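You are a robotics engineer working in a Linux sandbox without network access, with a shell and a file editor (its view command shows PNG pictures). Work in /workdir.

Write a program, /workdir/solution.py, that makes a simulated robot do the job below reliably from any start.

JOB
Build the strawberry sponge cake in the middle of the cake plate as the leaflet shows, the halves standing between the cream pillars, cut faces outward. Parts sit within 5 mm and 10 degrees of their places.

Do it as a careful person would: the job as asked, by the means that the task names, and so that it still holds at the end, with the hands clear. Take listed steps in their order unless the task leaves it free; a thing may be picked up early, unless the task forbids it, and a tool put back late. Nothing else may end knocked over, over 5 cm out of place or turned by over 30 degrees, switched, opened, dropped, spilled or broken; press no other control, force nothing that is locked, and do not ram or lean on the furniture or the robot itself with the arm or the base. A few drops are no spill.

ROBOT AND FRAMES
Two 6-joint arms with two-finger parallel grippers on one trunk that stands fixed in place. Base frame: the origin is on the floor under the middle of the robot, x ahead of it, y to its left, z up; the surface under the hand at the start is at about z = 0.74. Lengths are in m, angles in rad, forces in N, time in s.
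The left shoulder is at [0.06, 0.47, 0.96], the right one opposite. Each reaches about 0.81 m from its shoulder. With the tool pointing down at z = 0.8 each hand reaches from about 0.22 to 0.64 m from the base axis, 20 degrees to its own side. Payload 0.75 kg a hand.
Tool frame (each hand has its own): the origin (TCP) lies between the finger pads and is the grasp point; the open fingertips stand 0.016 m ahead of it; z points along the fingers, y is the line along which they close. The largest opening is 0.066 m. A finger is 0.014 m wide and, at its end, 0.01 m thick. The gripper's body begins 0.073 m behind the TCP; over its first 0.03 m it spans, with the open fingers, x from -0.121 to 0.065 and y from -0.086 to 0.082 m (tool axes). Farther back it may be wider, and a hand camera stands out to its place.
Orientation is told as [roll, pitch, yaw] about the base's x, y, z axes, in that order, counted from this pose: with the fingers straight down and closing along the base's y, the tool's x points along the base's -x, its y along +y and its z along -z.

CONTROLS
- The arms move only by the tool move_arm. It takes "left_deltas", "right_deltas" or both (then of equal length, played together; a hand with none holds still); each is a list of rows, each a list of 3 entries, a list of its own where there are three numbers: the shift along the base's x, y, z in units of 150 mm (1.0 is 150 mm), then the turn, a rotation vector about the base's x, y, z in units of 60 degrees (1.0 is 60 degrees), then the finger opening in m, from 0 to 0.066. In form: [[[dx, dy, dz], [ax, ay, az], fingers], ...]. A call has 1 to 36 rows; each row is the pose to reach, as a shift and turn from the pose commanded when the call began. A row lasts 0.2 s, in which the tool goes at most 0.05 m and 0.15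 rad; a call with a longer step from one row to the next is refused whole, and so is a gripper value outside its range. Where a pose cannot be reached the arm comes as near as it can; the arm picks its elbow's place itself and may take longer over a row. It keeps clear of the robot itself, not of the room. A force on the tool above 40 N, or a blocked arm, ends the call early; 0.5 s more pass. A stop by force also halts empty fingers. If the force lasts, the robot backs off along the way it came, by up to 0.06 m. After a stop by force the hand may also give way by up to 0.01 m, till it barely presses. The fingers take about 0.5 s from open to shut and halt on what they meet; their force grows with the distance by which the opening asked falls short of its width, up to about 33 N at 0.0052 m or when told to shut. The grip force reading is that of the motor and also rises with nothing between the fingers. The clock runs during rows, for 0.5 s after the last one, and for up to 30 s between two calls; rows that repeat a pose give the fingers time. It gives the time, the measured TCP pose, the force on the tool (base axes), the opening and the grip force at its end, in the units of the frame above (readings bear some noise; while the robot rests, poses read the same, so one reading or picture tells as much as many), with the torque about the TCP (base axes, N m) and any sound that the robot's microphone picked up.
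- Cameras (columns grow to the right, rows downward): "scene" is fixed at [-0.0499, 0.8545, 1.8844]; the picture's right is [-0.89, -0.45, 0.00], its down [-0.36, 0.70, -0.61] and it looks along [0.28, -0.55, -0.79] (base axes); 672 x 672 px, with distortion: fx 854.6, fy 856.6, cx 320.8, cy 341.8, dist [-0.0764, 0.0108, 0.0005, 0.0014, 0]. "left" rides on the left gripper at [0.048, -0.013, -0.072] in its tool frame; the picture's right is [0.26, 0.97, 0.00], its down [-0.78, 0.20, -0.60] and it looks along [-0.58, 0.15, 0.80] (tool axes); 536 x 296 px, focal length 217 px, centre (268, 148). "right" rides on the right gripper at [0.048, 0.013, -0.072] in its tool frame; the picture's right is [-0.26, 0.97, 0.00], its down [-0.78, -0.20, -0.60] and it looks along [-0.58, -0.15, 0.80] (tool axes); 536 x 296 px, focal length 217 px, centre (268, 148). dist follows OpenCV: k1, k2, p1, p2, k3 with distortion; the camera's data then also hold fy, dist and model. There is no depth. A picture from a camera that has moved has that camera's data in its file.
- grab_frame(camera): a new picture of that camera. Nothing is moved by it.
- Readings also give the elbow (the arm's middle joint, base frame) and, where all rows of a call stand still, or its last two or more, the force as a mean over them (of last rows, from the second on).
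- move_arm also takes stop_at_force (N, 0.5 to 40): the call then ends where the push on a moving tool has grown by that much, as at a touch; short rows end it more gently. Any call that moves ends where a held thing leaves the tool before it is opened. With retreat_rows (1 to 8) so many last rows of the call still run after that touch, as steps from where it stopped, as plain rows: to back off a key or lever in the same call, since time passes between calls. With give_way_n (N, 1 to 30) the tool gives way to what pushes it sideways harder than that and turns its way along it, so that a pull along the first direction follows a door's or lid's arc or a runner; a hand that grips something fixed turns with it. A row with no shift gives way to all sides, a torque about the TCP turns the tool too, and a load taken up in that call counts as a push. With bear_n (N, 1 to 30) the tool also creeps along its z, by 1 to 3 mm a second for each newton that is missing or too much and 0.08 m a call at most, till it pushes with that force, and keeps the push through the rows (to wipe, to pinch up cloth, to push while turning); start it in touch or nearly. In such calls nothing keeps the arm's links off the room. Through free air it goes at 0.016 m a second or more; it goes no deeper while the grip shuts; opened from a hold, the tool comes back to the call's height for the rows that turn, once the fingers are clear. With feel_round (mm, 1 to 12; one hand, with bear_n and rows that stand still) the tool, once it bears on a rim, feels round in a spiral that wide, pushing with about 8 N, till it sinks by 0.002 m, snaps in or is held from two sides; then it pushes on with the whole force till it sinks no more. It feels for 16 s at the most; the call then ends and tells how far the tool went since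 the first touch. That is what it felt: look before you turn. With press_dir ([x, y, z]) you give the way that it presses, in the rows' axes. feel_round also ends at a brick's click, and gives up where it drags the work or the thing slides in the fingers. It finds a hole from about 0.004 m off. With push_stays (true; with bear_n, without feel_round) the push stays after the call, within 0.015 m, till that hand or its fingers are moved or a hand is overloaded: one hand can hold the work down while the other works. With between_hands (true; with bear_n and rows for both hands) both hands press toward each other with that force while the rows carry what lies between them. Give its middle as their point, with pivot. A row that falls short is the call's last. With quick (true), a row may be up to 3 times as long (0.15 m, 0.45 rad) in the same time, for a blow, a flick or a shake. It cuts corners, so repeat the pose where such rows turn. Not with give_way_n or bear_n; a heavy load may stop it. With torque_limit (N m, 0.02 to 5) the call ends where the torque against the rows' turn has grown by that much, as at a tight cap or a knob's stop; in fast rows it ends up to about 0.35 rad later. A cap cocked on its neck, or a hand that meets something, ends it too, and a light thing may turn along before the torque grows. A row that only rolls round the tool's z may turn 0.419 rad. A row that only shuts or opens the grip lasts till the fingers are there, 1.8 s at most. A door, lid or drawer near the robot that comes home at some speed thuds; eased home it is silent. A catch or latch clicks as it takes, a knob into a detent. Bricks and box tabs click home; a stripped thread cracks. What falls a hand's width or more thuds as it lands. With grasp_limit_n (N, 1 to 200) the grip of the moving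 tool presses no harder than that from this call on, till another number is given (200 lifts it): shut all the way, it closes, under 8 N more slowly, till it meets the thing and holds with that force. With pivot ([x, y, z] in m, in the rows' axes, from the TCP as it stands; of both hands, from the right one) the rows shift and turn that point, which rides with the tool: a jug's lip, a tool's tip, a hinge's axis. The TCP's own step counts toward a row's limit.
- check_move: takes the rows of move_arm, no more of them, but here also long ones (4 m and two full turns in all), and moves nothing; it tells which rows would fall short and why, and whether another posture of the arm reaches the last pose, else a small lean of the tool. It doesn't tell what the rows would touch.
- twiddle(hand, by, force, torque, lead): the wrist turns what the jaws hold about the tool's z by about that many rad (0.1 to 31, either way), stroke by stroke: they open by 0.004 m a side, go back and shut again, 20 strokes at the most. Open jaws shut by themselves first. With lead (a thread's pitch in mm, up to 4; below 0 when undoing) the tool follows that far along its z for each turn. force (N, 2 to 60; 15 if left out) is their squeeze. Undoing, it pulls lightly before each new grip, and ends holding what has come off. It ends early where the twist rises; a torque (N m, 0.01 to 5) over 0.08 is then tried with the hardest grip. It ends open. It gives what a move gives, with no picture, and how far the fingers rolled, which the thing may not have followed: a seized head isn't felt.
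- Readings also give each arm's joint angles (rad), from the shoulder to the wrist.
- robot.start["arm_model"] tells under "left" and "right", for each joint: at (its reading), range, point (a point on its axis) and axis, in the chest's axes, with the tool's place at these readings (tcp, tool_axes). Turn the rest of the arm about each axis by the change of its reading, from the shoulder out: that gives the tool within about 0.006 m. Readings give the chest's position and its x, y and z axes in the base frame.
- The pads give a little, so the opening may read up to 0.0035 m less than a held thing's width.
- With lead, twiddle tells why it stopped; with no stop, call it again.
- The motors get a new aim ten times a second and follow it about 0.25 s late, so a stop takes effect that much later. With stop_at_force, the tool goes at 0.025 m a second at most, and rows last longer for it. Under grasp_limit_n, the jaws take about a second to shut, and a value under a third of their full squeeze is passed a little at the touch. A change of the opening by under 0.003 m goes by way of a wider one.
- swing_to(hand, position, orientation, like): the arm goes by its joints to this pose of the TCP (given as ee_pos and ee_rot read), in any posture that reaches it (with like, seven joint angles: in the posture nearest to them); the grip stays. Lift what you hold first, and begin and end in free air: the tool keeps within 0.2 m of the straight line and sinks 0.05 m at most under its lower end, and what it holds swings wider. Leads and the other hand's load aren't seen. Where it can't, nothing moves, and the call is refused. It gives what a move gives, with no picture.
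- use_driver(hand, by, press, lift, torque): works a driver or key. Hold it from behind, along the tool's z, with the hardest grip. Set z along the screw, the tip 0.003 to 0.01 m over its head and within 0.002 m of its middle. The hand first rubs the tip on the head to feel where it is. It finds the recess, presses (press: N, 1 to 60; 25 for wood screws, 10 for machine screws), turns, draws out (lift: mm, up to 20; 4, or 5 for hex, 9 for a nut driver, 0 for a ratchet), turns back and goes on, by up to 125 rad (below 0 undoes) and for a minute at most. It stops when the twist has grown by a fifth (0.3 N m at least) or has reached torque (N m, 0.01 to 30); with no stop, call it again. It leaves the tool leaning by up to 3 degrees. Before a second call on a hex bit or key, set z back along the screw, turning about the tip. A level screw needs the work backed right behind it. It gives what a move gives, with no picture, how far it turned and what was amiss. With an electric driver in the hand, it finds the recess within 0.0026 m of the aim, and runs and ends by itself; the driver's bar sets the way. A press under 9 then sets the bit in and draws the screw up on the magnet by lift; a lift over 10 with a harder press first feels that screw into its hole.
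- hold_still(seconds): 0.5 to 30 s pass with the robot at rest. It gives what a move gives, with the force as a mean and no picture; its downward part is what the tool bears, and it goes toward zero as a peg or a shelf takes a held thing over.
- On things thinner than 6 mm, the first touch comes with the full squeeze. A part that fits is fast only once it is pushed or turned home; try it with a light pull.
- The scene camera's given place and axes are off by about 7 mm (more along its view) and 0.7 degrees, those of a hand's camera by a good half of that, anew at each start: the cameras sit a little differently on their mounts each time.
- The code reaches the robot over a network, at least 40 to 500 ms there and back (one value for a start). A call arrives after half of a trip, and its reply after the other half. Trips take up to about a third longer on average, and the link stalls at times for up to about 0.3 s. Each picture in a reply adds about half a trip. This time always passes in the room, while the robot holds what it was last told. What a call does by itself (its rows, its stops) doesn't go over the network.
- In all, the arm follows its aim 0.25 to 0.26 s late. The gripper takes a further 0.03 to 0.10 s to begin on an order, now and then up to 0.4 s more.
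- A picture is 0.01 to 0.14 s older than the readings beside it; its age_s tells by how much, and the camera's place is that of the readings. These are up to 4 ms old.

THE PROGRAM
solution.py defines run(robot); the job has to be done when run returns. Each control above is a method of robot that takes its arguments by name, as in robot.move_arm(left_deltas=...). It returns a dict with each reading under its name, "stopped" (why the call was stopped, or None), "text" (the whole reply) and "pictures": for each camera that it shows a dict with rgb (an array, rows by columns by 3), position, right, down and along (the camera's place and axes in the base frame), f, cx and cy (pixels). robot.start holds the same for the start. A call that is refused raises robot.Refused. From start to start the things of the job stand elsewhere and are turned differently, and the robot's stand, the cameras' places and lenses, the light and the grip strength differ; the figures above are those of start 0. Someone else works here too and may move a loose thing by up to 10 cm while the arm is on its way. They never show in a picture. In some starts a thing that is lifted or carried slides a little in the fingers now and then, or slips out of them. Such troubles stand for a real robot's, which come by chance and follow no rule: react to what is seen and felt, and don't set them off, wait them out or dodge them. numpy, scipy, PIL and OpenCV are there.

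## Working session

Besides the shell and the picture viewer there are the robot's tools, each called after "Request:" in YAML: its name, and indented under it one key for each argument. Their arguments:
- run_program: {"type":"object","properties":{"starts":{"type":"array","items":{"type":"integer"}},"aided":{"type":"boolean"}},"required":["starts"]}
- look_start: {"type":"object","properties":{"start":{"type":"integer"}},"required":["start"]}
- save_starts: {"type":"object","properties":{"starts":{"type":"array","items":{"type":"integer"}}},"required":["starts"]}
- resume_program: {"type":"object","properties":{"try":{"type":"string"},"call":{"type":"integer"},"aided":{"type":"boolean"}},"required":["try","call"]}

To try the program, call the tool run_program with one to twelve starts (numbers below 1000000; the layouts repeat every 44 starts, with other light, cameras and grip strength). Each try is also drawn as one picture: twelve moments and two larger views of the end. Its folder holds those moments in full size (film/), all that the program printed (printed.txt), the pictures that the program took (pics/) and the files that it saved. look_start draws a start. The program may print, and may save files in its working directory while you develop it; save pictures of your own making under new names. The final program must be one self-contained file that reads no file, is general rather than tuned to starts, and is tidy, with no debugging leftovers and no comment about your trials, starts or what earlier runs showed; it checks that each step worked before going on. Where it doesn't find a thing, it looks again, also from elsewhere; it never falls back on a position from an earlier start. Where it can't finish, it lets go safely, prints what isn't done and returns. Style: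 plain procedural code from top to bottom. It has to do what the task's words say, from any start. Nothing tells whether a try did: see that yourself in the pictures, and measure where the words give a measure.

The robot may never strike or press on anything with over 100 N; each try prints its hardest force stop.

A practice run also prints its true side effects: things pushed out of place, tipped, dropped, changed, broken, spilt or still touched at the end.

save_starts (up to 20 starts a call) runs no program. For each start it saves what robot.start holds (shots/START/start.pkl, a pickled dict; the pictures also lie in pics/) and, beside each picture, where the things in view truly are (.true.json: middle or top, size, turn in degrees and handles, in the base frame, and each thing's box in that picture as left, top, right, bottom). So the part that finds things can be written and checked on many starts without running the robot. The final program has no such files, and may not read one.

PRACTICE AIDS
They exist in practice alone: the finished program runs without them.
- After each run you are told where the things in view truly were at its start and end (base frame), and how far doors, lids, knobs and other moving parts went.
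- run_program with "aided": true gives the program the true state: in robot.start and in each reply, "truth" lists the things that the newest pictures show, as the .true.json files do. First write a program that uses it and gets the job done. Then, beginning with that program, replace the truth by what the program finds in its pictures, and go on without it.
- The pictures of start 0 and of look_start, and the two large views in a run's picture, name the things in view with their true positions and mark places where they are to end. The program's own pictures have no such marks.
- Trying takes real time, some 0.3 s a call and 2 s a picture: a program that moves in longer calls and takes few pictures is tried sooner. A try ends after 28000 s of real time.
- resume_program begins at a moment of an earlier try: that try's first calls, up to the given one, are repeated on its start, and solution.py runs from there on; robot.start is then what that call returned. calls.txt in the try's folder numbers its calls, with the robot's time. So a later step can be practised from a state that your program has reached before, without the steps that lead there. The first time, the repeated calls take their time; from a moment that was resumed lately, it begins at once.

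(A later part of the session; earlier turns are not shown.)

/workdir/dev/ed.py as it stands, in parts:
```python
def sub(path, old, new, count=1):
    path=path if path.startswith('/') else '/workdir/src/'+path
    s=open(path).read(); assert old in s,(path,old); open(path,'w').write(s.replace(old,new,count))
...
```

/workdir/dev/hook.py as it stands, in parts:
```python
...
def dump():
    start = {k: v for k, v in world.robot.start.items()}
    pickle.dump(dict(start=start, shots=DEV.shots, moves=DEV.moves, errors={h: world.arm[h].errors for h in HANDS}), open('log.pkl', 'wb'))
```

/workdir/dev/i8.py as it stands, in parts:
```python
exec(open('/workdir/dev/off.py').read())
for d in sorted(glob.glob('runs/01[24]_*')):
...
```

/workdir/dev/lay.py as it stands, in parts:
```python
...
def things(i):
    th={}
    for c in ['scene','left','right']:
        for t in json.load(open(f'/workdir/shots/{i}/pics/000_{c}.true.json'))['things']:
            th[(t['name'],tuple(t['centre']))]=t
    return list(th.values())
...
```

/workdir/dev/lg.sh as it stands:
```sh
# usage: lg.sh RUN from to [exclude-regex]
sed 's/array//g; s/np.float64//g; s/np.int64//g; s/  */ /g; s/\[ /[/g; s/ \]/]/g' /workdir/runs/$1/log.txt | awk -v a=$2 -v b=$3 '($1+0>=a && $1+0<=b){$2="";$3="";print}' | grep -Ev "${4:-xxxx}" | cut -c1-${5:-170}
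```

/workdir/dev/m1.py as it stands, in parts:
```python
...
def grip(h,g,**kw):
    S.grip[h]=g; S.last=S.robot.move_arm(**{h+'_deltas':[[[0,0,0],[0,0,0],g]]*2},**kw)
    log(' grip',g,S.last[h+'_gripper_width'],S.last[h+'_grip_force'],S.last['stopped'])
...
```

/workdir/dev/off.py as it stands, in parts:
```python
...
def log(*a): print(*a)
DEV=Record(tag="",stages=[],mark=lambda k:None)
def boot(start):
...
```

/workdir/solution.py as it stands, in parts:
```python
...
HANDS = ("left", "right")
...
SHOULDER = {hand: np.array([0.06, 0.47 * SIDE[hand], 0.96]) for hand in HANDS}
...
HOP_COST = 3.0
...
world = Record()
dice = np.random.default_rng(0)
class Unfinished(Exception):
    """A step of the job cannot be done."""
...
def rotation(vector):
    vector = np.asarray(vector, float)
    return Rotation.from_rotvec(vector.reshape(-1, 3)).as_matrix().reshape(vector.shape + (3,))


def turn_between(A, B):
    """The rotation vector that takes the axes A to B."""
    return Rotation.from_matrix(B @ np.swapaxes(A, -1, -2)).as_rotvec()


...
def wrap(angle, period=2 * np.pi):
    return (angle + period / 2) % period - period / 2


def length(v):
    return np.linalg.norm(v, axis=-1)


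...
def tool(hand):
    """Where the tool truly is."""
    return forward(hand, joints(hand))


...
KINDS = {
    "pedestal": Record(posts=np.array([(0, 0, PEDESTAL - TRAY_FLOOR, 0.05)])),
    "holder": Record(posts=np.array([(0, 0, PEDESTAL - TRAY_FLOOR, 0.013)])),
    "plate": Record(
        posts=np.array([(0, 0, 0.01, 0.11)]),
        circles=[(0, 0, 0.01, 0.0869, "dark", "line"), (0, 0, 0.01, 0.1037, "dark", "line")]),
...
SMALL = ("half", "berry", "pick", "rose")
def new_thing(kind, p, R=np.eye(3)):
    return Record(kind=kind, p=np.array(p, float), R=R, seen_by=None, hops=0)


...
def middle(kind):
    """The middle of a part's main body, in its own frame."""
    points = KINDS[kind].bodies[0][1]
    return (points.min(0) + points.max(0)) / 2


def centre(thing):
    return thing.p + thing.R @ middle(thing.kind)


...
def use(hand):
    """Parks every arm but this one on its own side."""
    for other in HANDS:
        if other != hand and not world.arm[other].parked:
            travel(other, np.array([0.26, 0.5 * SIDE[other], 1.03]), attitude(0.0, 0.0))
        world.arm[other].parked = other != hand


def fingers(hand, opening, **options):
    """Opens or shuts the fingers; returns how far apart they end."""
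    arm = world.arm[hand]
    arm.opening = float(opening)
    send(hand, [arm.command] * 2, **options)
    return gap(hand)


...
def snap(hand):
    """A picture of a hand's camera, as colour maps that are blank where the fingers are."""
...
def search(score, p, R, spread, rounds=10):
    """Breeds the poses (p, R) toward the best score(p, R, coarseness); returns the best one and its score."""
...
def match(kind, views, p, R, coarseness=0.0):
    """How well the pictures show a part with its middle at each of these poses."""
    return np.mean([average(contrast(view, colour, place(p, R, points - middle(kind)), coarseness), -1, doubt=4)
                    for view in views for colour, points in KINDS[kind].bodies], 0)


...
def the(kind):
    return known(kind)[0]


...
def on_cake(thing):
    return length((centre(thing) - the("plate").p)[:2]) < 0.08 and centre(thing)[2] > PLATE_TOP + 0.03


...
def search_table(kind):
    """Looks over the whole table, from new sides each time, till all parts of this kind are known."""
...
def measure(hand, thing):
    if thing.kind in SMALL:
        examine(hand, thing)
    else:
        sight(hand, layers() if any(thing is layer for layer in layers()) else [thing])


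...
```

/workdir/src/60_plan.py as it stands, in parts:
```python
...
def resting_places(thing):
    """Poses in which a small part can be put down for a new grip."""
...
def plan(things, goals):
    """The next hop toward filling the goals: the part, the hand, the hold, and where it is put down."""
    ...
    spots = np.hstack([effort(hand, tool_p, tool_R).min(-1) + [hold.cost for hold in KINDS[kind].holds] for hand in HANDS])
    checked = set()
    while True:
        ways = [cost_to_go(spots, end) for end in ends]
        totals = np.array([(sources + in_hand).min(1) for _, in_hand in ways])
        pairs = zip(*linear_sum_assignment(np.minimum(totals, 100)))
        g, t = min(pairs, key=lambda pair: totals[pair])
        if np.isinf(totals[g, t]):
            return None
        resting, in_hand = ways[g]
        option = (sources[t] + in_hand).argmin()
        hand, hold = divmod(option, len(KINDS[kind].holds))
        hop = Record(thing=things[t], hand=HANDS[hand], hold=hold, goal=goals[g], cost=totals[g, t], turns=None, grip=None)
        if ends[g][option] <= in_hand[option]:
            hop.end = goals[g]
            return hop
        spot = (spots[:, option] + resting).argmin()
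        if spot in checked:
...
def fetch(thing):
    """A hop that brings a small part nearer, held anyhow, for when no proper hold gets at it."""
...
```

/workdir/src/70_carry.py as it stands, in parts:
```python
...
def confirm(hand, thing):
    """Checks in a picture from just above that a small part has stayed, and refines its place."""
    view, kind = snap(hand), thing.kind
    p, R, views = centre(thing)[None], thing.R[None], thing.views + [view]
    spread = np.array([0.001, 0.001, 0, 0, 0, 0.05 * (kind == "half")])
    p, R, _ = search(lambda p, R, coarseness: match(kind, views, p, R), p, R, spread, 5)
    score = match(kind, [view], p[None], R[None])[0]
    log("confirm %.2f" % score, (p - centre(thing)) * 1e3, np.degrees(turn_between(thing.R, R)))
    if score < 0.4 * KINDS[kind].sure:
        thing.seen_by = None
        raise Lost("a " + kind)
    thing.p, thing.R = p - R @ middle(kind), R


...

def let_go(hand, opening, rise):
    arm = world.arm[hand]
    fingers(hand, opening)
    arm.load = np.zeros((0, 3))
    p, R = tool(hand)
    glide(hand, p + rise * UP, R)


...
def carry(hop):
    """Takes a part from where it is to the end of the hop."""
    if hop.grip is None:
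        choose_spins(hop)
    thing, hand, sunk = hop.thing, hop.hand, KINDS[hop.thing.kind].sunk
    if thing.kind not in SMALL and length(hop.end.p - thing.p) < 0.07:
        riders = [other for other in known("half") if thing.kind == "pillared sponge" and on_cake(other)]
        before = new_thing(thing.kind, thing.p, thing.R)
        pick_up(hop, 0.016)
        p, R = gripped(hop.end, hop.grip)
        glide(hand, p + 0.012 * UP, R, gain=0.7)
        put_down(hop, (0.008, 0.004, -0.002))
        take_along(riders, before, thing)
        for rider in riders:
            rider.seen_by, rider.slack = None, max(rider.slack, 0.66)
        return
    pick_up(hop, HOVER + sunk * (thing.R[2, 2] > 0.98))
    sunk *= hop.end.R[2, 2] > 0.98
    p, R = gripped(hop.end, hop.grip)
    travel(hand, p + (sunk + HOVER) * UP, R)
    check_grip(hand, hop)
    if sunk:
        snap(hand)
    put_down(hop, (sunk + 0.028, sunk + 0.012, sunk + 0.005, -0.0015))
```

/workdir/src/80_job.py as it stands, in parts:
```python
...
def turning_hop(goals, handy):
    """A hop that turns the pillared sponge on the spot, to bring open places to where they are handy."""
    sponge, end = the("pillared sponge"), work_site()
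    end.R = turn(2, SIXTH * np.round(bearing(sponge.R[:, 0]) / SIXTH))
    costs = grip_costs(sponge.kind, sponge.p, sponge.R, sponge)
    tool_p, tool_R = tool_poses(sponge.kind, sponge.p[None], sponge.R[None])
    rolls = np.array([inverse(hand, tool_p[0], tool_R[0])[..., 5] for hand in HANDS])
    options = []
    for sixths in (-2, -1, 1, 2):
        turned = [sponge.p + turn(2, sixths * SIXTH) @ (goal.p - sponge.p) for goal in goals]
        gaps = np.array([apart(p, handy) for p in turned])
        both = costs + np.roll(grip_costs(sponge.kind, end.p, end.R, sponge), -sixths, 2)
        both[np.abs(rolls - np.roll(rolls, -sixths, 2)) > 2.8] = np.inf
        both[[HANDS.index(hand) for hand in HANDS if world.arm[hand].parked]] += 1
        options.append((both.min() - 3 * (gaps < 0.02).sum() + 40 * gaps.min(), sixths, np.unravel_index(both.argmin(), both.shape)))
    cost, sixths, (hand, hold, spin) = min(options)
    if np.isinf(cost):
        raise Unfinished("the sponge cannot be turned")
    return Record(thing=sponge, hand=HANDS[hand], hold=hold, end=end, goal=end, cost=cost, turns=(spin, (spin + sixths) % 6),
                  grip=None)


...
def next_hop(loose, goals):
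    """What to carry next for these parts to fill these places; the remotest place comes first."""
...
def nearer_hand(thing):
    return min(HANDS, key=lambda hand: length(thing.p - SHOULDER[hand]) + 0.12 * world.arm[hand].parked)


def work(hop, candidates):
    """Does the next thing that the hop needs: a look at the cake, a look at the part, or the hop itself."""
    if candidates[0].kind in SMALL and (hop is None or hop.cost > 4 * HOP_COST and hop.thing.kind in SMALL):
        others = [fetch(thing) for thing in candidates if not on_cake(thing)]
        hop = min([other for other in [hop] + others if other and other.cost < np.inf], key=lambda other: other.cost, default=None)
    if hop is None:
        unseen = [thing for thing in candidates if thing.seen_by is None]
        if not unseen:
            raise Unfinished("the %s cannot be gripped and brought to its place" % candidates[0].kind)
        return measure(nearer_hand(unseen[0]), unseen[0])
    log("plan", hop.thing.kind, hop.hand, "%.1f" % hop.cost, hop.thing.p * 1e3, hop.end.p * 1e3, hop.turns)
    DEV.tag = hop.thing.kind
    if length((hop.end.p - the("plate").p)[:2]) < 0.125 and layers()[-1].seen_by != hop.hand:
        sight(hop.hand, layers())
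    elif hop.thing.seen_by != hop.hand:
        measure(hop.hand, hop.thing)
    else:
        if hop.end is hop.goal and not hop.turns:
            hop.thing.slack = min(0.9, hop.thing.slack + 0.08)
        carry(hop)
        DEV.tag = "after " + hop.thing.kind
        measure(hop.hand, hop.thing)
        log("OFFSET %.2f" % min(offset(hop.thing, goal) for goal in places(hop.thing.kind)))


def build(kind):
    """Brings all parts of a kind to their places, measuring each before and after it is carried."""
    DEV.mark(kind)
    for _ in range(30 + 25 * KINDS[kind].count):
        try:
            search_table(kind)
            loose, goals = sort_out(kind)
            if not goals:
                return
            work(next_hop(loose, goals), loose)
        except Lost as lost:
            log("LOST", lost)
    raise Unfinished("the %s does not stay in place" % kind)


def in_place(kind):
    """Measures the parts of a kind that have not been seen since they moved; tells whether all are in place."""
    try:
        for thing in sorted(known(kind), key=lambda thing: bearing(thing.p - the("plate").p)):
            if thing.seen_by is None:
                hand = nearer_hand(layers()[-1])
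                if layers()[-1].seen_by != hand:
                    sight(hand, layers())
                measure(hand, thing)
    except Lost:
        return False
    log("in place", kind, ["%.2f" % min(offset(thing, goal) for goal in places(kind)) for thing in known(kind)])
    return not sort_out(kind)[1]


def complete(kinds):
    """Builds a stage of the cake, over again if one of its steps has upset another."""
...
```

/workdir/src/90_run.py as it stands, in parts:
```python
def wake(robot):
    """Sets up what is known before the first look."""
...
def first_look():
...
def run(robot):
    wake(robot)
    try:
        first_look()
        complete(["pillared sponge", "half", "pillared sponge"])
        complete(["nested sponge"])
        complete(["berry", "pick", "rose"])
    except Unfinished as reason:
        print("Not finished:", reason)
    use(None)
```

View /workdir/view/a.png

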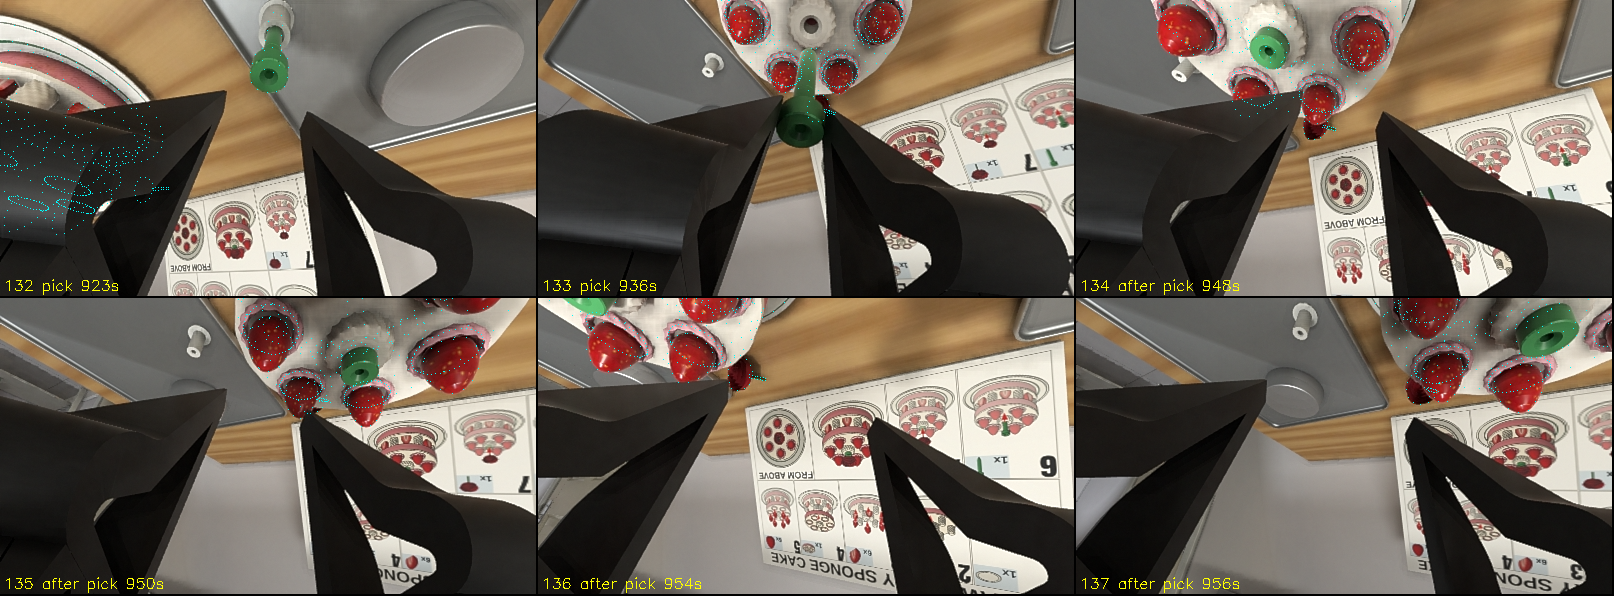

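```bash
cd /workdir; cat > /tmp/e.py <<'E'
exec(open('/workdir/dev/ed.py').read())
sub('70_carry.py','def let_go','''def check_stem(hand, hop):
    """Measures in a picture how a part with a stem sits in the fingers."""
    view, (tool_p, tool_R), grip, kind = snap(hand), tool(hand), hop.grip, hop.thing.kind
    R0 = tool_R @ grip.R.T
    p0, spread = tool_p + R0 @ (middle(kind) - grip.p), np.array([0.0015] * 3 + [0.08] * 3)

    def score(p, R, coarseness):
        unlikely = (length(p - p0) / 0.003) ** 2 + (length(turn_between(R0, R)) / 0.15) ** 2
        return match(kind, [view], p, R, coarseness) - 0.03 * np.log1p(unlikely)

    moves = dice.normal(size=(300, 6)) * spread * dice.uniform(0, 3, (300, 1))
    p, R, best = search(score, p0 + moves[:, :3], rotation(moves[:, 3:]) @ R0, spread)
    log("stem %.2f" % best, "was %.2f" % match(kind, [view], p0[None], R0[None])[0], "head", (p - p0) * 1e3 @ tool_R, "turn", np.degrees(turn_between(R0, R)) @ tool_R, "tip", (p - p0 - (R - R0) @ middle(kind)) * 1e3)
    DEV.held(p0, R0, p, R)
    if best > 0.5 * KINDS[kind].sure:
        grip.p, grip.R = middle(kind) + R.T @ (tool_p - p), R.T @ tool_R


def let_go''')
sub('70_carry.py','''        snap(hand)
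    put_down''','''        check_stem(hand, hop)
    put_down''')
sub('70_carry.py','''    sunk *= hop.end.R[2, 2] > 0.98
''','''    sunk *= hop.end.R[2, 2] > 0.98
    DEV.tag += " held"
''')
sub('90_run.py','''        complete(["pillared sponge", "half"''','''        fetch_rose()
        complete(["pillared sponge", "half"''')
sub('80_job.py','def in_place','''def fetch_rose():
    """Brings the rose nearer if it lies far off, where the cake would come to hide it."""
    for _ in range(8):
        try:
            search_table("rose")
            rose = the("rose")
            if min(length((centre(rose) - SHOULDER[hand])[:2]) for hand in HANDS) < 0.63:
                return
            hop = fetch(rose)
            if np.isinf(hop.cost) and rose.seen_by:
                return
            work(hop, [rose])
        except Lost as lost:
            log("LOST", lost)


def in_place''')
sub('80_job.py','''    if candidates[0].kind in SMALL and (hop is None or hop.cost > 4 * HOP_COST and hop.thing.kind in SMALL):
        others = [fetch(thing) for thing in candidates if not on_cake(thing)]
        hop = min([other for other in [hop] + others if other and other.cost < np.inf], key=lambda other: other.cost, default=None)
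    if hop is None:
        unseen = [thing for thing in candidates if thing.seen_by is None]
        if not unseen:
            raise Unfinished("the %s cannot be gripped and brought to its place" % candidates[0].kind)
        return measure(nearer_hand(unseen[0]), unseen[0])
''','''    if np.isinf(hop.cost):
        unseen = [thing for thing in candidates if thing.seen_by is None]
        if not unseen:
            raise Unfinished("the %s cannot be gripped and brought to its place" % candidates[0].kind)
        return measure(min(HANDS, key=lambda hand: length(unseen[0].p - SHOULDER[hand])), unseen[0])
''')
sub('80_job.py','''            work(next_hop(loose, goals), loose)''','''            hop = next_hop(loose, goals)
            if hop.cost > 4 * HOP_COST and hop.thing.kind in SMALL:
                hop = min([hop] + [fetch(thing) for thing in loose if not on_cake(thing)], key=lambda hop: hop.cost)
            work(hop, loose)''')
sub('60_plan.py','''            return None
''','''            return Record(thing=things[t], cost=np.inf)
''')
sub('80_job.py','''    if np.isinf(cost):
        raise Unfinished("the sponge cannot be turned")
''','')
sub('/workdir/dev/off.py','mark=lambda k:None','mark=lambda k:None,held=lambda *a:None')
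s=open('/workdir/dev/hook.py').read()
s+='''def _held(*a): DEV.shots[-1]['held'] = a
def _mark(kind):
    log('MARK', kind, 'call', world.robot.n)
    state = {k: v for k, v in vars(world).items() if k not in ('robot', 'reply')}
    keep = [(t, t.__dict__.pop('views', None)) for t in world.things]
    pickle.dump(state, open('mark_%d.pkl' % world.robot.n, 'wb'))
    for t, v in keep:
        if v is not None: t.views = v
DEV.held, DEV.mark = _held, _mark
'''
open('/workdir/dev/hook.py','w').write(s)
E
python3 /tmp/e.py; cat dev/mk.sh; cat > dev/t_rose.py <<'E'
def run(robot):
    wake(robot)
    first_look()
    fetch_rose()
    for kind in ("pillared sponge", "nested sponge", "pick", "rose"):
        build(kind)
    for k in range(2):
        rose = the("rose")
        p, R = resting_places(rose)
        near = np.flatnonzero(np.minimum(*[length((p - SHOULDER[h])[:, :2]) for h in HANDS]) < 0.56)
        goals = [new_thing("rose", p[k], R[k]) for k in dice.choice(near, 3)]
        for _ in range(6):
            if not on_cake(the("rose")): break
            work(plan([rose], goals), [rose])
        build("rose")
    use(None)
E
cat > dev/mk.sh <<'E'
# usage: mk.sh [test file that replaces run]
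cd /workdir; cat src/*.py $1 dev/hook.py dev/wrap.py > solution.py; python3 -m pyflakes solution.py 2>/dev/null | grep -v redefinition; python3 -c "compile(open('solution.py').read(),'s','exec')"
E
sh dev/mk.sh dev/t_rose.py; python3 dev/simrose.py 5 2
```

```text
cd /workdir && cat src/*.py dev/hook.py dev/wrap.py > solution.py && python3 -m pyflakes solution.py 2>/dev/null; python3 -c "compile(open('/workdir/solution.py').read(),'s','exec')"
22 [ 0.37 -0.55] d 0.33 back 0.27 180 -42 rR> rR1 14s
19 [0.7  0.49] d 0.64 back 0.04 87 124 rL2 2s
```

Request:
run_program:
  starts: [0,29,23,25]
  aided: true

```text
start 0: the program ran to its end; ended at 435 s after 256 calls; force stops 0; side effects: sc rose on the floor; picture: runs/015_start0/film.png
truly, at the start (base frame, m): cake plate middle [0.454, 0.0, 0.745], turned -1.0 degrees; pillared sponge middle [0.585, 0.365, 0.806], turned -90.0 degrees; nested sponge middle [0.566, -0.278, 0.797], turned -89.0 degrees; strawberry half middle [0.595, 0.255, 0.76], turned 47.0 degrees; strawberry half middle [0.504, 0.477, 0.76], turned -90.0 degrees; strawberry half middle [0.324, 0.446, 0.756], turned 178.0 degrees; strawberry half middle [0.339, 0.516, 0.756], turned -61.0 degrees; strawberry half middle [0.318, 0.353, 0.756], turned 126.0 degrees; strawberry half middle [0.404, 0.465, 0.76], turned -169.0 degrees; hulled strawberry middle [0.367, -0.376, 0.76], turned -89.0 degrees; hulled strawberry middle [0.366, -0.31, 0.76], turned -42.0 degrees; hulled strawberry middle [0.365, -0.244, 0.76], turned 5.0 degrees; hulled strawberry middle [0.433, -0.375, 0.76], turned 52.0 degrees; hulled strawberry middle [0.432, -0.309, 0.76], turned 99.0 degrees; hulled strawberry middle [0.431, -0.243, 0.76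], turned 146.0 degrees; flower pick middle [0.484, 0.266, 0.787], turned -90.0 degrees
truly, at the end (base frame, m): cake plate middle [0.454, 0.0, 0.745], turned -1.0 degrees; pillared sponge middle [0.585, 0.365, 0.806], turned -90.0 degrees; nested sponge middle [0.566, -0.278, 0.797], turned -89.0 degrees; strawberry half middle [0.595, 0.255, 0.76], turned 47.0 degrees; strawberry half middle [0.504, 0.477, 0.76], turned -90.0 degrees; strawberry half middle [0.324, 0.446, 0.756], turned 178.0 degrees; strawberry half middle [0.339, 0.516, 0.756], turned -61.0 degrees; strawberry half middle [0.318, 0.353, 0.756], turned 126.0 degrees; strawberry half middle [0.404, 0.465, 0.76], turned -169.0 degrees; hulled strawberry middle [0.367, -0.376, 0.76], turned -89.0 degrees; hulled strawberry middle [0.366, -0.31, 0.76], turned -42.0 degrees; hulled strawberry middle [0.365, -0.244, 0.76], turned 5.0 degrees; hulled strawberry middle [0.433, -0.375, 0.76], turned 52.0 degrees; hulled strawberry middle [0.432, -0.309, 0.76], turned 99.0 degrees; hulled strawberry middle [0.431, -0.243, 0.76], turned 146.0 degrees; flower pick middle [0.484, 0.266, 0.787], turned -90.0 degrees
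Traceback (most recent call last):
  File "solution.py", line 1626, in run
    try: _run(Spy(robot))
         ~~~~^^^^^^^^^^^^
  File "solution.py", line 1568, in run
    fetch_rose()
    ~~~~~~~~~~^^
  File "solution.py", line 1494, in fetch_rose
    search_table("rose")
    ~~~~~~~~~~~~^^^^^^^^
  File "solution.py", line 992, in search_table
    raise Unfinished("a %s cannot be found" % kind)
<run_path>.Unfinished: a rose cannot be found

start 29: the program ran to its end; ended at 372 s after 192 calls; force stops 0; side effects: none; picture: runs/015_start29/film.png
truly, at the start (base frame, m): cake plate middle [0.518, -0.119, 0.745], turned 0.0 degrees; pillared sponge middle [0.635, 0.215, 0.806], turned -90.0 degrees; nested sponge middle [0.633, -0.398, 0.797], turned -90.0 degrees; strawberry half middle [0.623, 0.107, 0.76], turned 104.0 degrees; strawberry half middle [0.391, 0.025, 0.756], turned -156.0 degrees; strawberry half middle [0.692, 0.106, 0.76], turned 130.0 degrees; strawberry half middle [0.478, 0.277, 0.76], turned 63.0 degrees; strawberry half middle [0.502, 0.193, 0.76], turned 77.0 degrees; strawberry half middle [0.423, 0.12, 0.76], turned -165.0 degrees; hulled strawberry middle [0.432, -0.492, 0.76], turned -90.0 degrees; hulled strawberry middle [0.433, -0.426, 0.76], turned -43.0 degrees; hulled strawberry middle [0.446, -0.369, 0.76], turned 101.0 degrees; hulled strawberry middle [0.498, -0.492, 0.76], turned 51.0 degrees; hulled strawberry middle [0.499, -0.426, 0.76], turned 98.0 degrees; hulled strawberry middle [0.499, -0.36, 0.76], turned 145.0 degrees; flower pick middle [0.534, 0.116, 0.787], turned -90.0 degrees
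truly, at the end (base frame, m): cake plate middle [0.518, -0.119, 0.745], turned 0.0 degrees; pillared sponge middle [0.519, -0.119, 0.782], turned -150.0 degrees; nested sponge middle [0.519, -0.12, 0.837], turned -90.0 degrees; strawberry half middle [0.623, 0.107, 0.76], turned 104.0 degrees; strawberry half middle [0.391, 0.025, 0.756], turned -156.0 degrees; strawberry half middle [0.692, 0.106, 0.76], turned 130.0 degrees; strawberry half middle [0.478, 0.277, 0.76], turned 63.0 degrees; strawberry half middle [0.502, 0.193, 0.76], turned 77.0 degrees; strawberry half middle [0.423, 0.12, 0.76], turned -165.0 degrees; hulled strawberry middle [0.432, -0.492, 0.76], turned -90.0 degrees; hulled strawberry middle [0.433, -0.426, 0.76], turned -43.0 degrees; hulled strawberry middle [0.446, -0.369, 0.76], turned 101.0 degrees; hulled strawberry middle [0.498, -0.492, 0.76], turned 51.0 degrees; hulled strawberry middle [0.499, -0.426, 0.76], turned 98.0 degrees; hulled strawberry middle [0.499, -0.36, 0.76], turned 145.0 degrees; flower pick middle [0.518, -0.121, 0.831], turned -76.0 degrees
Traceback (most recent call last):
  File "solution.py", line 1626, in run
    try: _run(Spy(robot))
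         ~~~~^^^^^^^^^^^^
  File "solution.py", line 1570, in run
    build(kind)
    ~~~~~^^^^^^
  File "solution.py", line 1484, in build
    work(hop, loose)
    ~~~~^^^^^^^^^^^^
  File "solution.py", line 1455, in work
    raise Unfinished("the %s cannot be gripped and brought to its place" % candidates[0].kind)
<run_path>.Unfinished: the rose cannot be gripped and brought to its place

start 23: the program ran to its end; ended at 713 s after 385 calls; force stops 0; side effects: none; picture: runs/015_start23/film.png
truly, at the start (base frame, m): cake plate middle [0.547, -0.083, 0.745], turned 2.0 degrees; pillared sponge middle [0.585, 0.265, 0.806], turned -90.0 degrees; nested sponge middle [0.569, -0.355, 0.797], turned -89.0 degrees; strawberry half middle [0.32, 0.264, 0.756], turned -14.0 degrees; strawberry half middle [0.387, 0.182, 0.76], turned -141.0 degrees; strawberry half middle [0.315, 0.2, 0.756], turned 14.0 degrees; strawberry half middle [0.451, 0.141, 0.76], turned 166.0 degrees; strawberry half middle [0.381, 0.444, 0.756], turned -155.0 degrees; strawberry half middle [0.427, 0.448, 0.756], turned 130.0 degrees; hulled strawberry middle [0.371, -0.454, 0.76], turned -89.0 degrees; hulled strawberry middle [0.37, -0.388, 0.76], turned -42.0 degrees; hulled strawberry middle [0.368, -0.322, 0.76], turned 5.0 degrees; hulled strawberry middle [0.434, -0.441, 0.76], turned -45.0 degrees; hulled strawberry middle [0.436, -0.387, 0.76], turned 99.0 degrees; hulled strawberry middle [0.434, -0.321, 0.76], turned 146.0 degrees; flower pick middle [0.484, 0.165, 0.787], turned -90.0 degrees
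truly, at the end (base frame, m): cake plate middle [0.547, -0.083, 0.745], turned 2.0 degrees; pillared sponge middle [0.547, -0.084, 0.782], turned -30.0 degrees; nested sponge middle [0.546, -0.081, 0.837], turned -91.0 degrees; strawberry half middle [0.385, 0.183, 0.76], turned -141.0 degrees; strawberry half middle [0.315, 0.2, 0.756], turned 14.0 degrees; strawberry half middle [0.381, 0.444, 0.756], turned -155.0 degrees; strawberry half middle [0.427, 0.448, 0.756], turned 130.0 degrees; hulled strawberry middle [0.371, -0.454, 0.76], turned -89.0 degrees; hulled strawberry middle [0.37, -0.388, 0.76], turned -42.0 degrees; hulled strawberry middle [0.368, -0.322, 0.76], turned 5.0 degrees; hulled strawberry middle [0.434, -0.441, 0.76], turned -45.0 degrees; hulled strawberry middle [0.436, -0.387, 0.76], turned 99.0 degrees; hulled strawberry middle [0.434, -0.321, 0.76], turned 146.0 degrees; flower pick middle [0.546, -0.082, 0.831], turned -60.0 degrees; sugar rose middle [0.676, -0.023, 0.759], turned -25.0 degrees; cake leaflet middle [0.792, -0.04, 0.873], turned -90.0 degrees
Traceback (most recent call last):
  File "solution.py", line 1626, in run
    try: _run(Spy(robot))
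         ~~~~^^^^^^^^^^^^
  File "solution.py", line 1579, in run
    build("rose")
    ~~~~~^^^^^^^^
  File "solution.py", line 1484, in build
    work(hop, loose)
    ~~~~^^^^^^^^^^^^
  File "solution.py", line 1455, in work
    raise Unfinished("the %s cannot be gripped and brought to its place" % candidates[0].kind)
<run_path>.Unfinished: the rose cannot be gripped and brought to its place

start 25: the program ran to its end; ended at 676 s after 388 calls; force stops 0; side effects: none; picture: runs/015_start25/film.png
truly, at the start (base frame, m): cake plate middle [0.613, 0.052, 0.745], turned -95.0 degrees; pillared sponge middle [0.685, 0.365, 0.806], turned -90.0 degrees; nested sponge middle [0.685, -0.245, 0.797], turned -90.0 degrees; strawberry half middle [0.435, 0.543, 0.756], turned -17.0 degrees; strawberry half middle [0.416, 0.287, 0.756], turned -107.0 degrees; strawberry half middle [0.419, 0.38, 0.756], turned 129.0 degrees; strawberry half middle [0.48, 0.252, 0.76], turned 5.0 degrees; strawberry half middle [0.527, 0.254, 0.76], turned 70.0 degrees; strawberry half middle [0.626, 0.542, 0.756], turned -20.0 degrees; hulled strawberry middle [0.485, -0.34, 0.76], turned -90.0 degrees; hulled strawberry middle [0.485, -0.274, 0.76], turned -43.0 degrees; hulled strawberry middle [0.485, -0.208, 0.76], turned 4.0 degrees; hulled strawberry middle [0.551, -0.34, 0.76], turned 51.0 degrees; hulled strawberry middle [0.551, -0.274, 0.76], turned 98.0 degrees; hulled strawberry middle [0.551, -0.208, 0.76], turned 145.0 degrees; flower pick middle [0.584, 0.266, 0.787], turned -90.0 degrees
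truly, at the end (base frame, m): cake plate middle [0.613, 0.052, 0.745], turned -95.0 degrees; pillared sponge middle [0.614, 0.053, 0.782], turned -90.0 degrees; nested sponge middle [0.613, 0.054, 0.837], turned -90.0 degrees; strawberry half middle [0.416, 0.287, 0.756], turned -107.0 degrees; strawberry half middle [0.419, 0.38, 0.756], turned 129.0 degrees; strawberry half middle [0.48, 0.252, 0.76], turned 5.0 degrees; strawberry half middle [0.527, 0.254, 0.76], turned 70.0 degrees; strawberry half middle [0.626, 0.542, 0.756], turned -20.0 degrees; hulled strawberry middle [0.485, -0.34, 0.76], turned -90.0 degrees; hulled strawberry middle [0.485, -0.274, 0.76], turned -43.0 degrees; hulled strawberry middle [0.485, -0.208, 0.76], turned 4.0 degrees; hulled strawberry middle [0.551, -0.34, 0.76], turned 51.0 degrees; hulled strawberry middle [0.551, -0.274, 0.76], turned 98.0 degrees; hulled strawberry middle [0.551, -0.208, 0.76], turned 145.0 degrees; sugar rose middle [0.613, 0.055, 0.873], turned 74.0 degrees
```

```bash
cd /workdir; for s in 0 29 23 25; do echo == $s; sh dev/lg.sh 015_start$s 30 2000 'counts|sight|sponge|MARK|File|\^|survey' 210 | grep -v '^ *0' | head -42; done
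```

```text
== 0
108.3   calibrate [0.5 0. 0.8] [7, 7]
108.3   stock [0, 0, 0, 0] 0.3043105644916504 0.6963105644916505 [('pla', ([458., -1., 740.])), ('nes', ([572., -278., 774.])), ('pil', ([586., 365., 774.])), ('ros', ([567., -87., 777.]))]
108.3   plan rose right 13.1 [567. -87.2 776.9] [521. -608.7 776.9] None
143.6   examine right rose 0.41 [1.8 1.3 0.2] tilt 65
143.6   plan rose right 13.1 [652.7 -64.2 740.7] [604.9 -587. 740.7] None
149.6   confirm 0.22 [-0.1 -0.2 0.] [0. 0. 0.]
156.4   grasp right rose miss [0.6 -0.8 1.5] gap 40.9 moved [0.1 1.4 0.1] tilt 30 h 54 [-0. 0.3 -0.5] [-0.8 0.4 -0.7]
170.2   put miss [-1.2 -0.4 -1.2] [0.1 0.1 0.2] gap 40.8 force [-6.1, 2.6, 3.5] tilt 30 [-0.6 -0.1 -1.9] [0.4 0.3 0.6] [0.7 -0.3 -0.4]
180.3   other 0.01 0.02 -0.09733024023657667
180.3   examine right rose 0.01 [0.5 9.5 25.7] tilt 7
180.3   LOST a rose
241.8   stock [0, 0, 0, 1]
307.0   stock [0, 0, 0, 1]
369.8   stock [0, 0, 0, 1]
434.8   stock [0, 0, 0, 1]
434.8   Traceback (most recent call last):
== 29
122.2   calibrate [0.5 -0.1 0.8] [5, 8]
122.2   stock [0, 0, 0, 0] 0.3480844871790416 0.7400844871790417 [('pla', ([515., -124., 740.])), ('nes', ([628., -403., 774.])), ('pil', ([634., 209., 774.])), ('ros', ([665., -120., 739.]))]
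153.1   examine right rose 0.56 [-0.6 0.2 -0.2] tilt 65
208.2   put miss [-0.7 -0.5 -0.8] [-0.1 0.1 -0.3] gap 51.7 force [-8.7, 18.4, 3.5] tilt 52 [-2.7 -2.6 -0.2] [0.3 1.3 -2.1] [1.6 -0.1 2.8]
218.3   OFFSET 4.35
252.6   put miss [-0.8 -0.3 -2.9] [-0.5 0.4 0.2] gap 51.8 force [-7.2, -5.9, 0.2] tilt 8 [-0.4 0.1 2.1] [0.7 -0.5 -0.1] [-0. 0.7 -2.9]
270.0   OFFSET 0.23
301.7   put miss [0. 0.5 -0.8] [-0. -0.1 -0.1] gap 39.7 force [8.0, 4.7, 6.4] tilt 8 [-1.2 1.3 -0.8] [1.3 -0. 0.5] [0.3 0.4 1.]
311.9   OFFSET 0.17
311.9   plan pick left 3.3 [531.9 111.1 746.] [516.1 -124.5 791.] None
325.1   plan pick left 3.3 [531.9 111.1 746.] [516.1 -125.1 791.] None
332.4   examine left pick 0.35 [0. -1.9 -0.5] tilt 0
332.4   plan pick left 3.3 [531.9 109.3 745.4] [516.1 -125.1 791.] None
340.8   confirm 0.21 [0. -0.4 0.] [0. 0. 0.]
348.2   grasp left pick miss [0.4 1.2 -1.1] gap 20.3 moved [-0.3 0.9 -1.7] tilt 52 h 85 [0.5 -0.3 -1.3] [0.6 0.1 1.1]
354.5   stem 0.42 was 0.05 head [-3.8 1. -1.5] turn [-2.1 4.7 -0.3] tip [-0.6 5.5 4.2]
363.5   put miss [0.6 0.7 -2.6] [0. 0.1 -0.2] gap 20.2 force [-6.2, 5.5, 6.2] tilt 57 [-1.8 -1.3 -5.2] [-0.7 -0. 5.2] [-1.1 0.5 0.3]
371.5   examine left pick 0.26 [0.9 -1.2 -1.2] tilt 0
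371.5   OFFSET 0.29
371.5   Traceback (most recent call last):
== 23
114.1   calibrate [0.6 -0.1 0.8] [6, 7]
114.1   stock [0, 0, 0, 0] 0.29332617696025703 0.6893261769602543 [('pla', ([542., -83., 740.])), ('nes', ([565., -354., 774.])), ('pil', ([579., 266., 774.])), ('ros', ([361., -128., 794.]))]
173.2   put miss [-0.8 -0.2 -2.4] [0.3 0.2 -0.1] gap 51.6 force [0.8, -2.2, 1.2] tilt 45 [-1. -3.1 1.3] [-0.4 -1.9 2.5] [-1.5 0.4 -3.6]
182.3   OFFSET 4.25
213.6   put miss [-0.9 -1.8 -7.5] [-0.3 0.5 -0.1] gap 51.5 force [-3.9, -3.2, -0.2] tilt 23 [-1.1 0.3 0.1] [0.9 0.1 1.6] [1.1 -1.4 -2.5]
223.0   OFFSET 0.57
235.2   ASTRAY [-10.1 -7.6 -39.1] [2.7 -2.8 -0.]
240.8   put miss [-0.1 1.6 -1.5] [0.5 0. -0.] gap 51.8 force [-12.0, -9.4, 0.3] tilt 23 [-0.2 -0.5 -1.4] [-0.8 0.1 -2.3] [-0.9 0.4 -4.6]
250.3   OFFSET 0.32
280.8   put miss [-0.7 -0.4 -1.1] [-0. 0.2 0.] gap 39.6 force [9.8, 6.4, 7.0] tilt 15 [-2.1 1.2 -1.1] [0.1 -0.8 -3.6] [-0.6 -0.5 0.2]
291.6   OFFSET 0.18
291.6   plan pick left 3.0 [477.5 165.8 746.4] [542.4 -83. 791.] None
305.0   plan pick left 3.0 [477.5 165.8 746.4] [543.1 -83.4 791.] None
310.6   examine left pick 0.32 [-0.2 0.1 0.2] tilt 0
310.6   plan pick left 3.0 [477.3 165.9 746.5] [543.1 -83.4 791.] None
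316.9   confirm 0.26 [-0.3 0.2 0.] [0. 0. 0.]
324.2   grasp left pick miss [1.3 0.4 -0.5] gap 20.2 moved [-0.3 0.1 -1.7] tilt 53 h 85 [-0.8 0.1 0.3] [-0.1 0.9 0.8]
330.6   stem 0.40 was 0.23 head [-2.8 -0.1 0.5] turn [-3.4 1.5 -1.5] tip [0.9 0.4 2.]
339.6   put miss [0.9 -1.4 -1.8] [0.1 0.2 -0.3] gap 19.7 force [-14.1, 12.6, 5.5] tilt 54 [-2.4 -1.2 7.8] [0.8 -0.7 2.5] [-0.6 1.3 -10.5]
350.5   other 0.25 0.28 -0.8694719721507688
350.5   examine left pick 0.25 [-1. 3.4 -1.] tilt 0
350.5   OFFSET 0.71
350.5   plan pick right 4.0 [542. -80. 790.] [543.1 -83.4 791.] None
366.4   plan pick right 4.0 [540.7 -77. 790.] [541.8 -80.4 791.] None
375.2   examine right pick 0.31 [0.9 -2.8 -0.6] tilt 0
375.2   plan rose right 5.6 [361.4 -128. 794.4] [543.3 -503. 761.2] None
388.8   other 0.33 0.32 -0.9674559425484998
388.8   examine right rose 0.33 [-1.6 -3.4 -1.5] tilt 179
388.8   plan rose right 6.3 [352.2 -153.8 799.3] [503.3 -487. 765.2] None
402.1   confirm 0.20 [0. 0.3 0.] [0. 0. 0.]
409.6   grasp right rose miss [0.7 -0.5 0.3] gap 40.7 moved [0.5 2.4 -1.7] tilt 30 h 39 [-2.1 0.5 -0.1] [0.2 -0.5 0.3]
424.2   put miss [-1.4 0. -0.8] [0.2 0.2 0.] gap 40.7 force [-8.1, 2.2, 6.2] tilt 63 [0.6 -0.7 -0.8] [0.5 -0.5 0.5] [-0.9 -0.9 0.8]
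436.3   examine right rose 0.50 [6.6 -0.9 -3.7] tilt 90
436.3   OFFSET 72.37
436.3   plan rose right 1.6 [509.8 -488. 763.5] [541.8 -80.4 842.] None
441.8   confirm 0.51 [-0.1 -0.1 0.] [0. 0. 0.]
449.4   grasp right rose miss [-0.2 -0.5 0.4] gap 39.7 moved [-1.6 -1.1 -2.] tilt 37 h 51 [-0.5 1. -0.6] [-1.4 -0.9 -0.2]
455.9   stem 0.47 was 0.33 head [-1.2 0.1 0.6] turn [2.2 -1.4 0.3] tip [0.9 2.4 0.7]
463.2   put miss [-0.7 -1.6 -2.6] [-0.3 -0. 0.2] gap 39.7 force [3.6, 1.1, 5.2] tilt 51 [-0.4 2.1 -0.2] [1.5 -0.8 -1.1] [1.7 -1. -1.2]
474.2   other 0.27 0.29 0.9945408151069141
474.2   examine right rose 0.27 [-1.6 -1.7 1.7] tilt 0
474.2   OFFSET 0.46
== 25
105.2   calibrate [0.6 0.1 0.8] [10, 7]
105.2   stock [0, 0, 0, 0] 0.4048370886976491 0.7968370886976492 [('pla', ([615., 53., 740.])), ('nes', ([686., -245., 774.])), ('pil', ([687., 366., 774.])), ('ros', ([530., -137., 797.]))]
147.6   ASTRAY [-10.5 -0.4 -39.9] [-0.7 -4. 0.6]
157.6   put miss [-1.7 2.7 -8.1] [0.3 1. 0.5] gap 51.4 force [6.9, -5.3, 6.7] tilt 38 [-3. -1.4 -3.9] [0.1 0.1 -3.2] [-0.1 1.4 -1.7]
166.8   OFFSET 0.52
179.1   ASTRAY [-8.7 8.2 -44.5] [-2.6 -3.1 -0.2]
184.4   put miss [-0.6 0.8 -6.7] [0.4 0.4 0.1] gap 51.8 force [-13.9, 12.4, 1.1] tilt 38 [-0.3 -1.2 -0.2] [-0.4 0.4 -1.5] [0.4 0.9 -2.9]
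193.4   OFFSET 0.36
238.0   put miss [0.9 -0.6 -2.5] [-0.1 0.2 -0.2] gap 39.7 force [1.7, 1.5, 2.6] tilt 52 [-2.8 3.2 2.2] [-0.9 -0.8 -3.9] [-0. -0.5 -2.8]
246.6   OFFSET 4.40
272.4   ASTRAY [-6.1 2.6 -40.7] [-2.2 -2.7 0.3]
278.1   put miss [-1.6 -0.7 -2.1] [0.2 0.4 -0.3] gap 39.4 force [-7.4, 4.4, 1.9] tilt 45 [-0.1 0.9 -0.] [-1.4 1.7 -7.2] [1.3 -1.3 1.6]
288.2   OFFSET 0.55
305.1   put miss [-1.1 0.6 -7.7] [0.5 0.6 -0.] gap 39.8 force [0.3, 0.4, 0.1] tilt 45 [-0.5 -0.5 1.5] [1.1 0.1 1.7] [-0.9 0.6 -2.5]
313.9   OFFSET 0.67
325.3   ASTRAY [-6.8 2.8 -43.8] [-2.1 -3.3 0.4]
330.8   put miss [0.1 0.2 -1.9] [0. 0. 0.1] gap 39.7 force [-17.5, 8.9, 1.9] tilt 45 [-0.4 0.5 -0.7] [0.3 0.2 -4.4] [-1.5 1.9 -6.7]
340.4   OFFSET 0.15
340.4   plan pick left 2.4 [585.5 266.4 745.2] [615.9 53.7 791.] None
345.9   examine left pick 0.36 [-0.1 0. 1.3] tilt 0
345.9   plan pick left 2.4 [585.3 266.4 746.5] [615.9 53.7 791.] None
350.5   confirm 0.39 [-0. 0.2 0.] [0. 0. 0.]
357.1   grasp left pick miss [0.4 -0.5 0.9] gap 20.0 moved [-0.3 0.5 -1.2] tilt 45 h 86 [-0.4 0.1 -0.8] [-0.1 -0.3 -1.4]
362.6   stem 0.40 was 0.13 head [-1.1 1. -0.7] turn [-1.2 -0.3 -0.7] tip [1.5 0.6 1.3]
370.6   put miss [0.3 -0.4 -3.1] [-0.1 0.2 0.1] gap 19.9 force [-3.0, 3.1, 6.3] tilt 45 [-0.6 -0.4 -1.7] [-0.6 0.9 -1.3] [-0.8 -0.5 -0.3]
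382.2   examine left pick 0.32 [-0.5 0.5 0.1] tilt 0
382.2   OFFSET 0.14
382.2   plan rose right 12.9 [530.1 -137.1 797.2] [617.1 -497.2 793.2] None
398.5   examine right rose 0.38 [0.8 -0.2 6.9] tilt 144
398.5   plan rose right 6.5 [534.3 -140.4 801.5] [531.9 -450. 761.2] None
407.9   confirm 0.20 [0. 0. 0.] [0. 0. 0.]
414.9   grasp right rose miss [-0.1 0.5 1.2] gap 41.2 moved [0.4 -0.5 -1.1] tilt 27 h 42 [-0. 0.7 1.1] [-0.2 1.2 0.]
426.7   put miss [-2.6 0. -1.1] [-0.2 0.7 0.1] gap 41.2 force [3.0, 0.8, 2.4] tilt 33 [-0.3 0.3 -1.5] [0.7 0.2 0.8] [-0.9 1.3 -0.9]
435.5   examine right rose 0.48 [1.8 -3.8 -4.1] tilt 85
435.5   OFFSET 104.73
435.5   plan rose right 2.6 [533.4 -449.6 755.3] [615.9 53.7 842.] None
444.6   plan rose right 2.6 [533.4 -449.6 755.3] [616.2 54.4 842.] None
451.4   confirm 0.47 [0. 0. 0.] [0. 0. 0.]
458.4   grasp right rose miss [1. -0.3 1.6] gap 39.5 moved [0.2 -1.2 -0.3] tilt 10 h 48 [-0.6 -0.8 -0.7] [0.7 -0.3 -0.1]
466.4   stem 0.34 was 0.29 head [0.3 0. -0.3] turn [0.4 -2.2 -1.4] tip [-0. -2.3 0.4]
473.2   put miss [-0.1 -0.7 -2.8] [-0.1 0. 0.2] gap 39.5 force [-8.1, -6.8, 7.7] tilt 77 [-1.7 -0.1 -1.4] [-0.2 0.3 -1.8] [0.9 1.4 2.1]
476.2   ASTRAY [-2.3 -1.1 -39.9] [2.2 -2.7 -0.4]
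```

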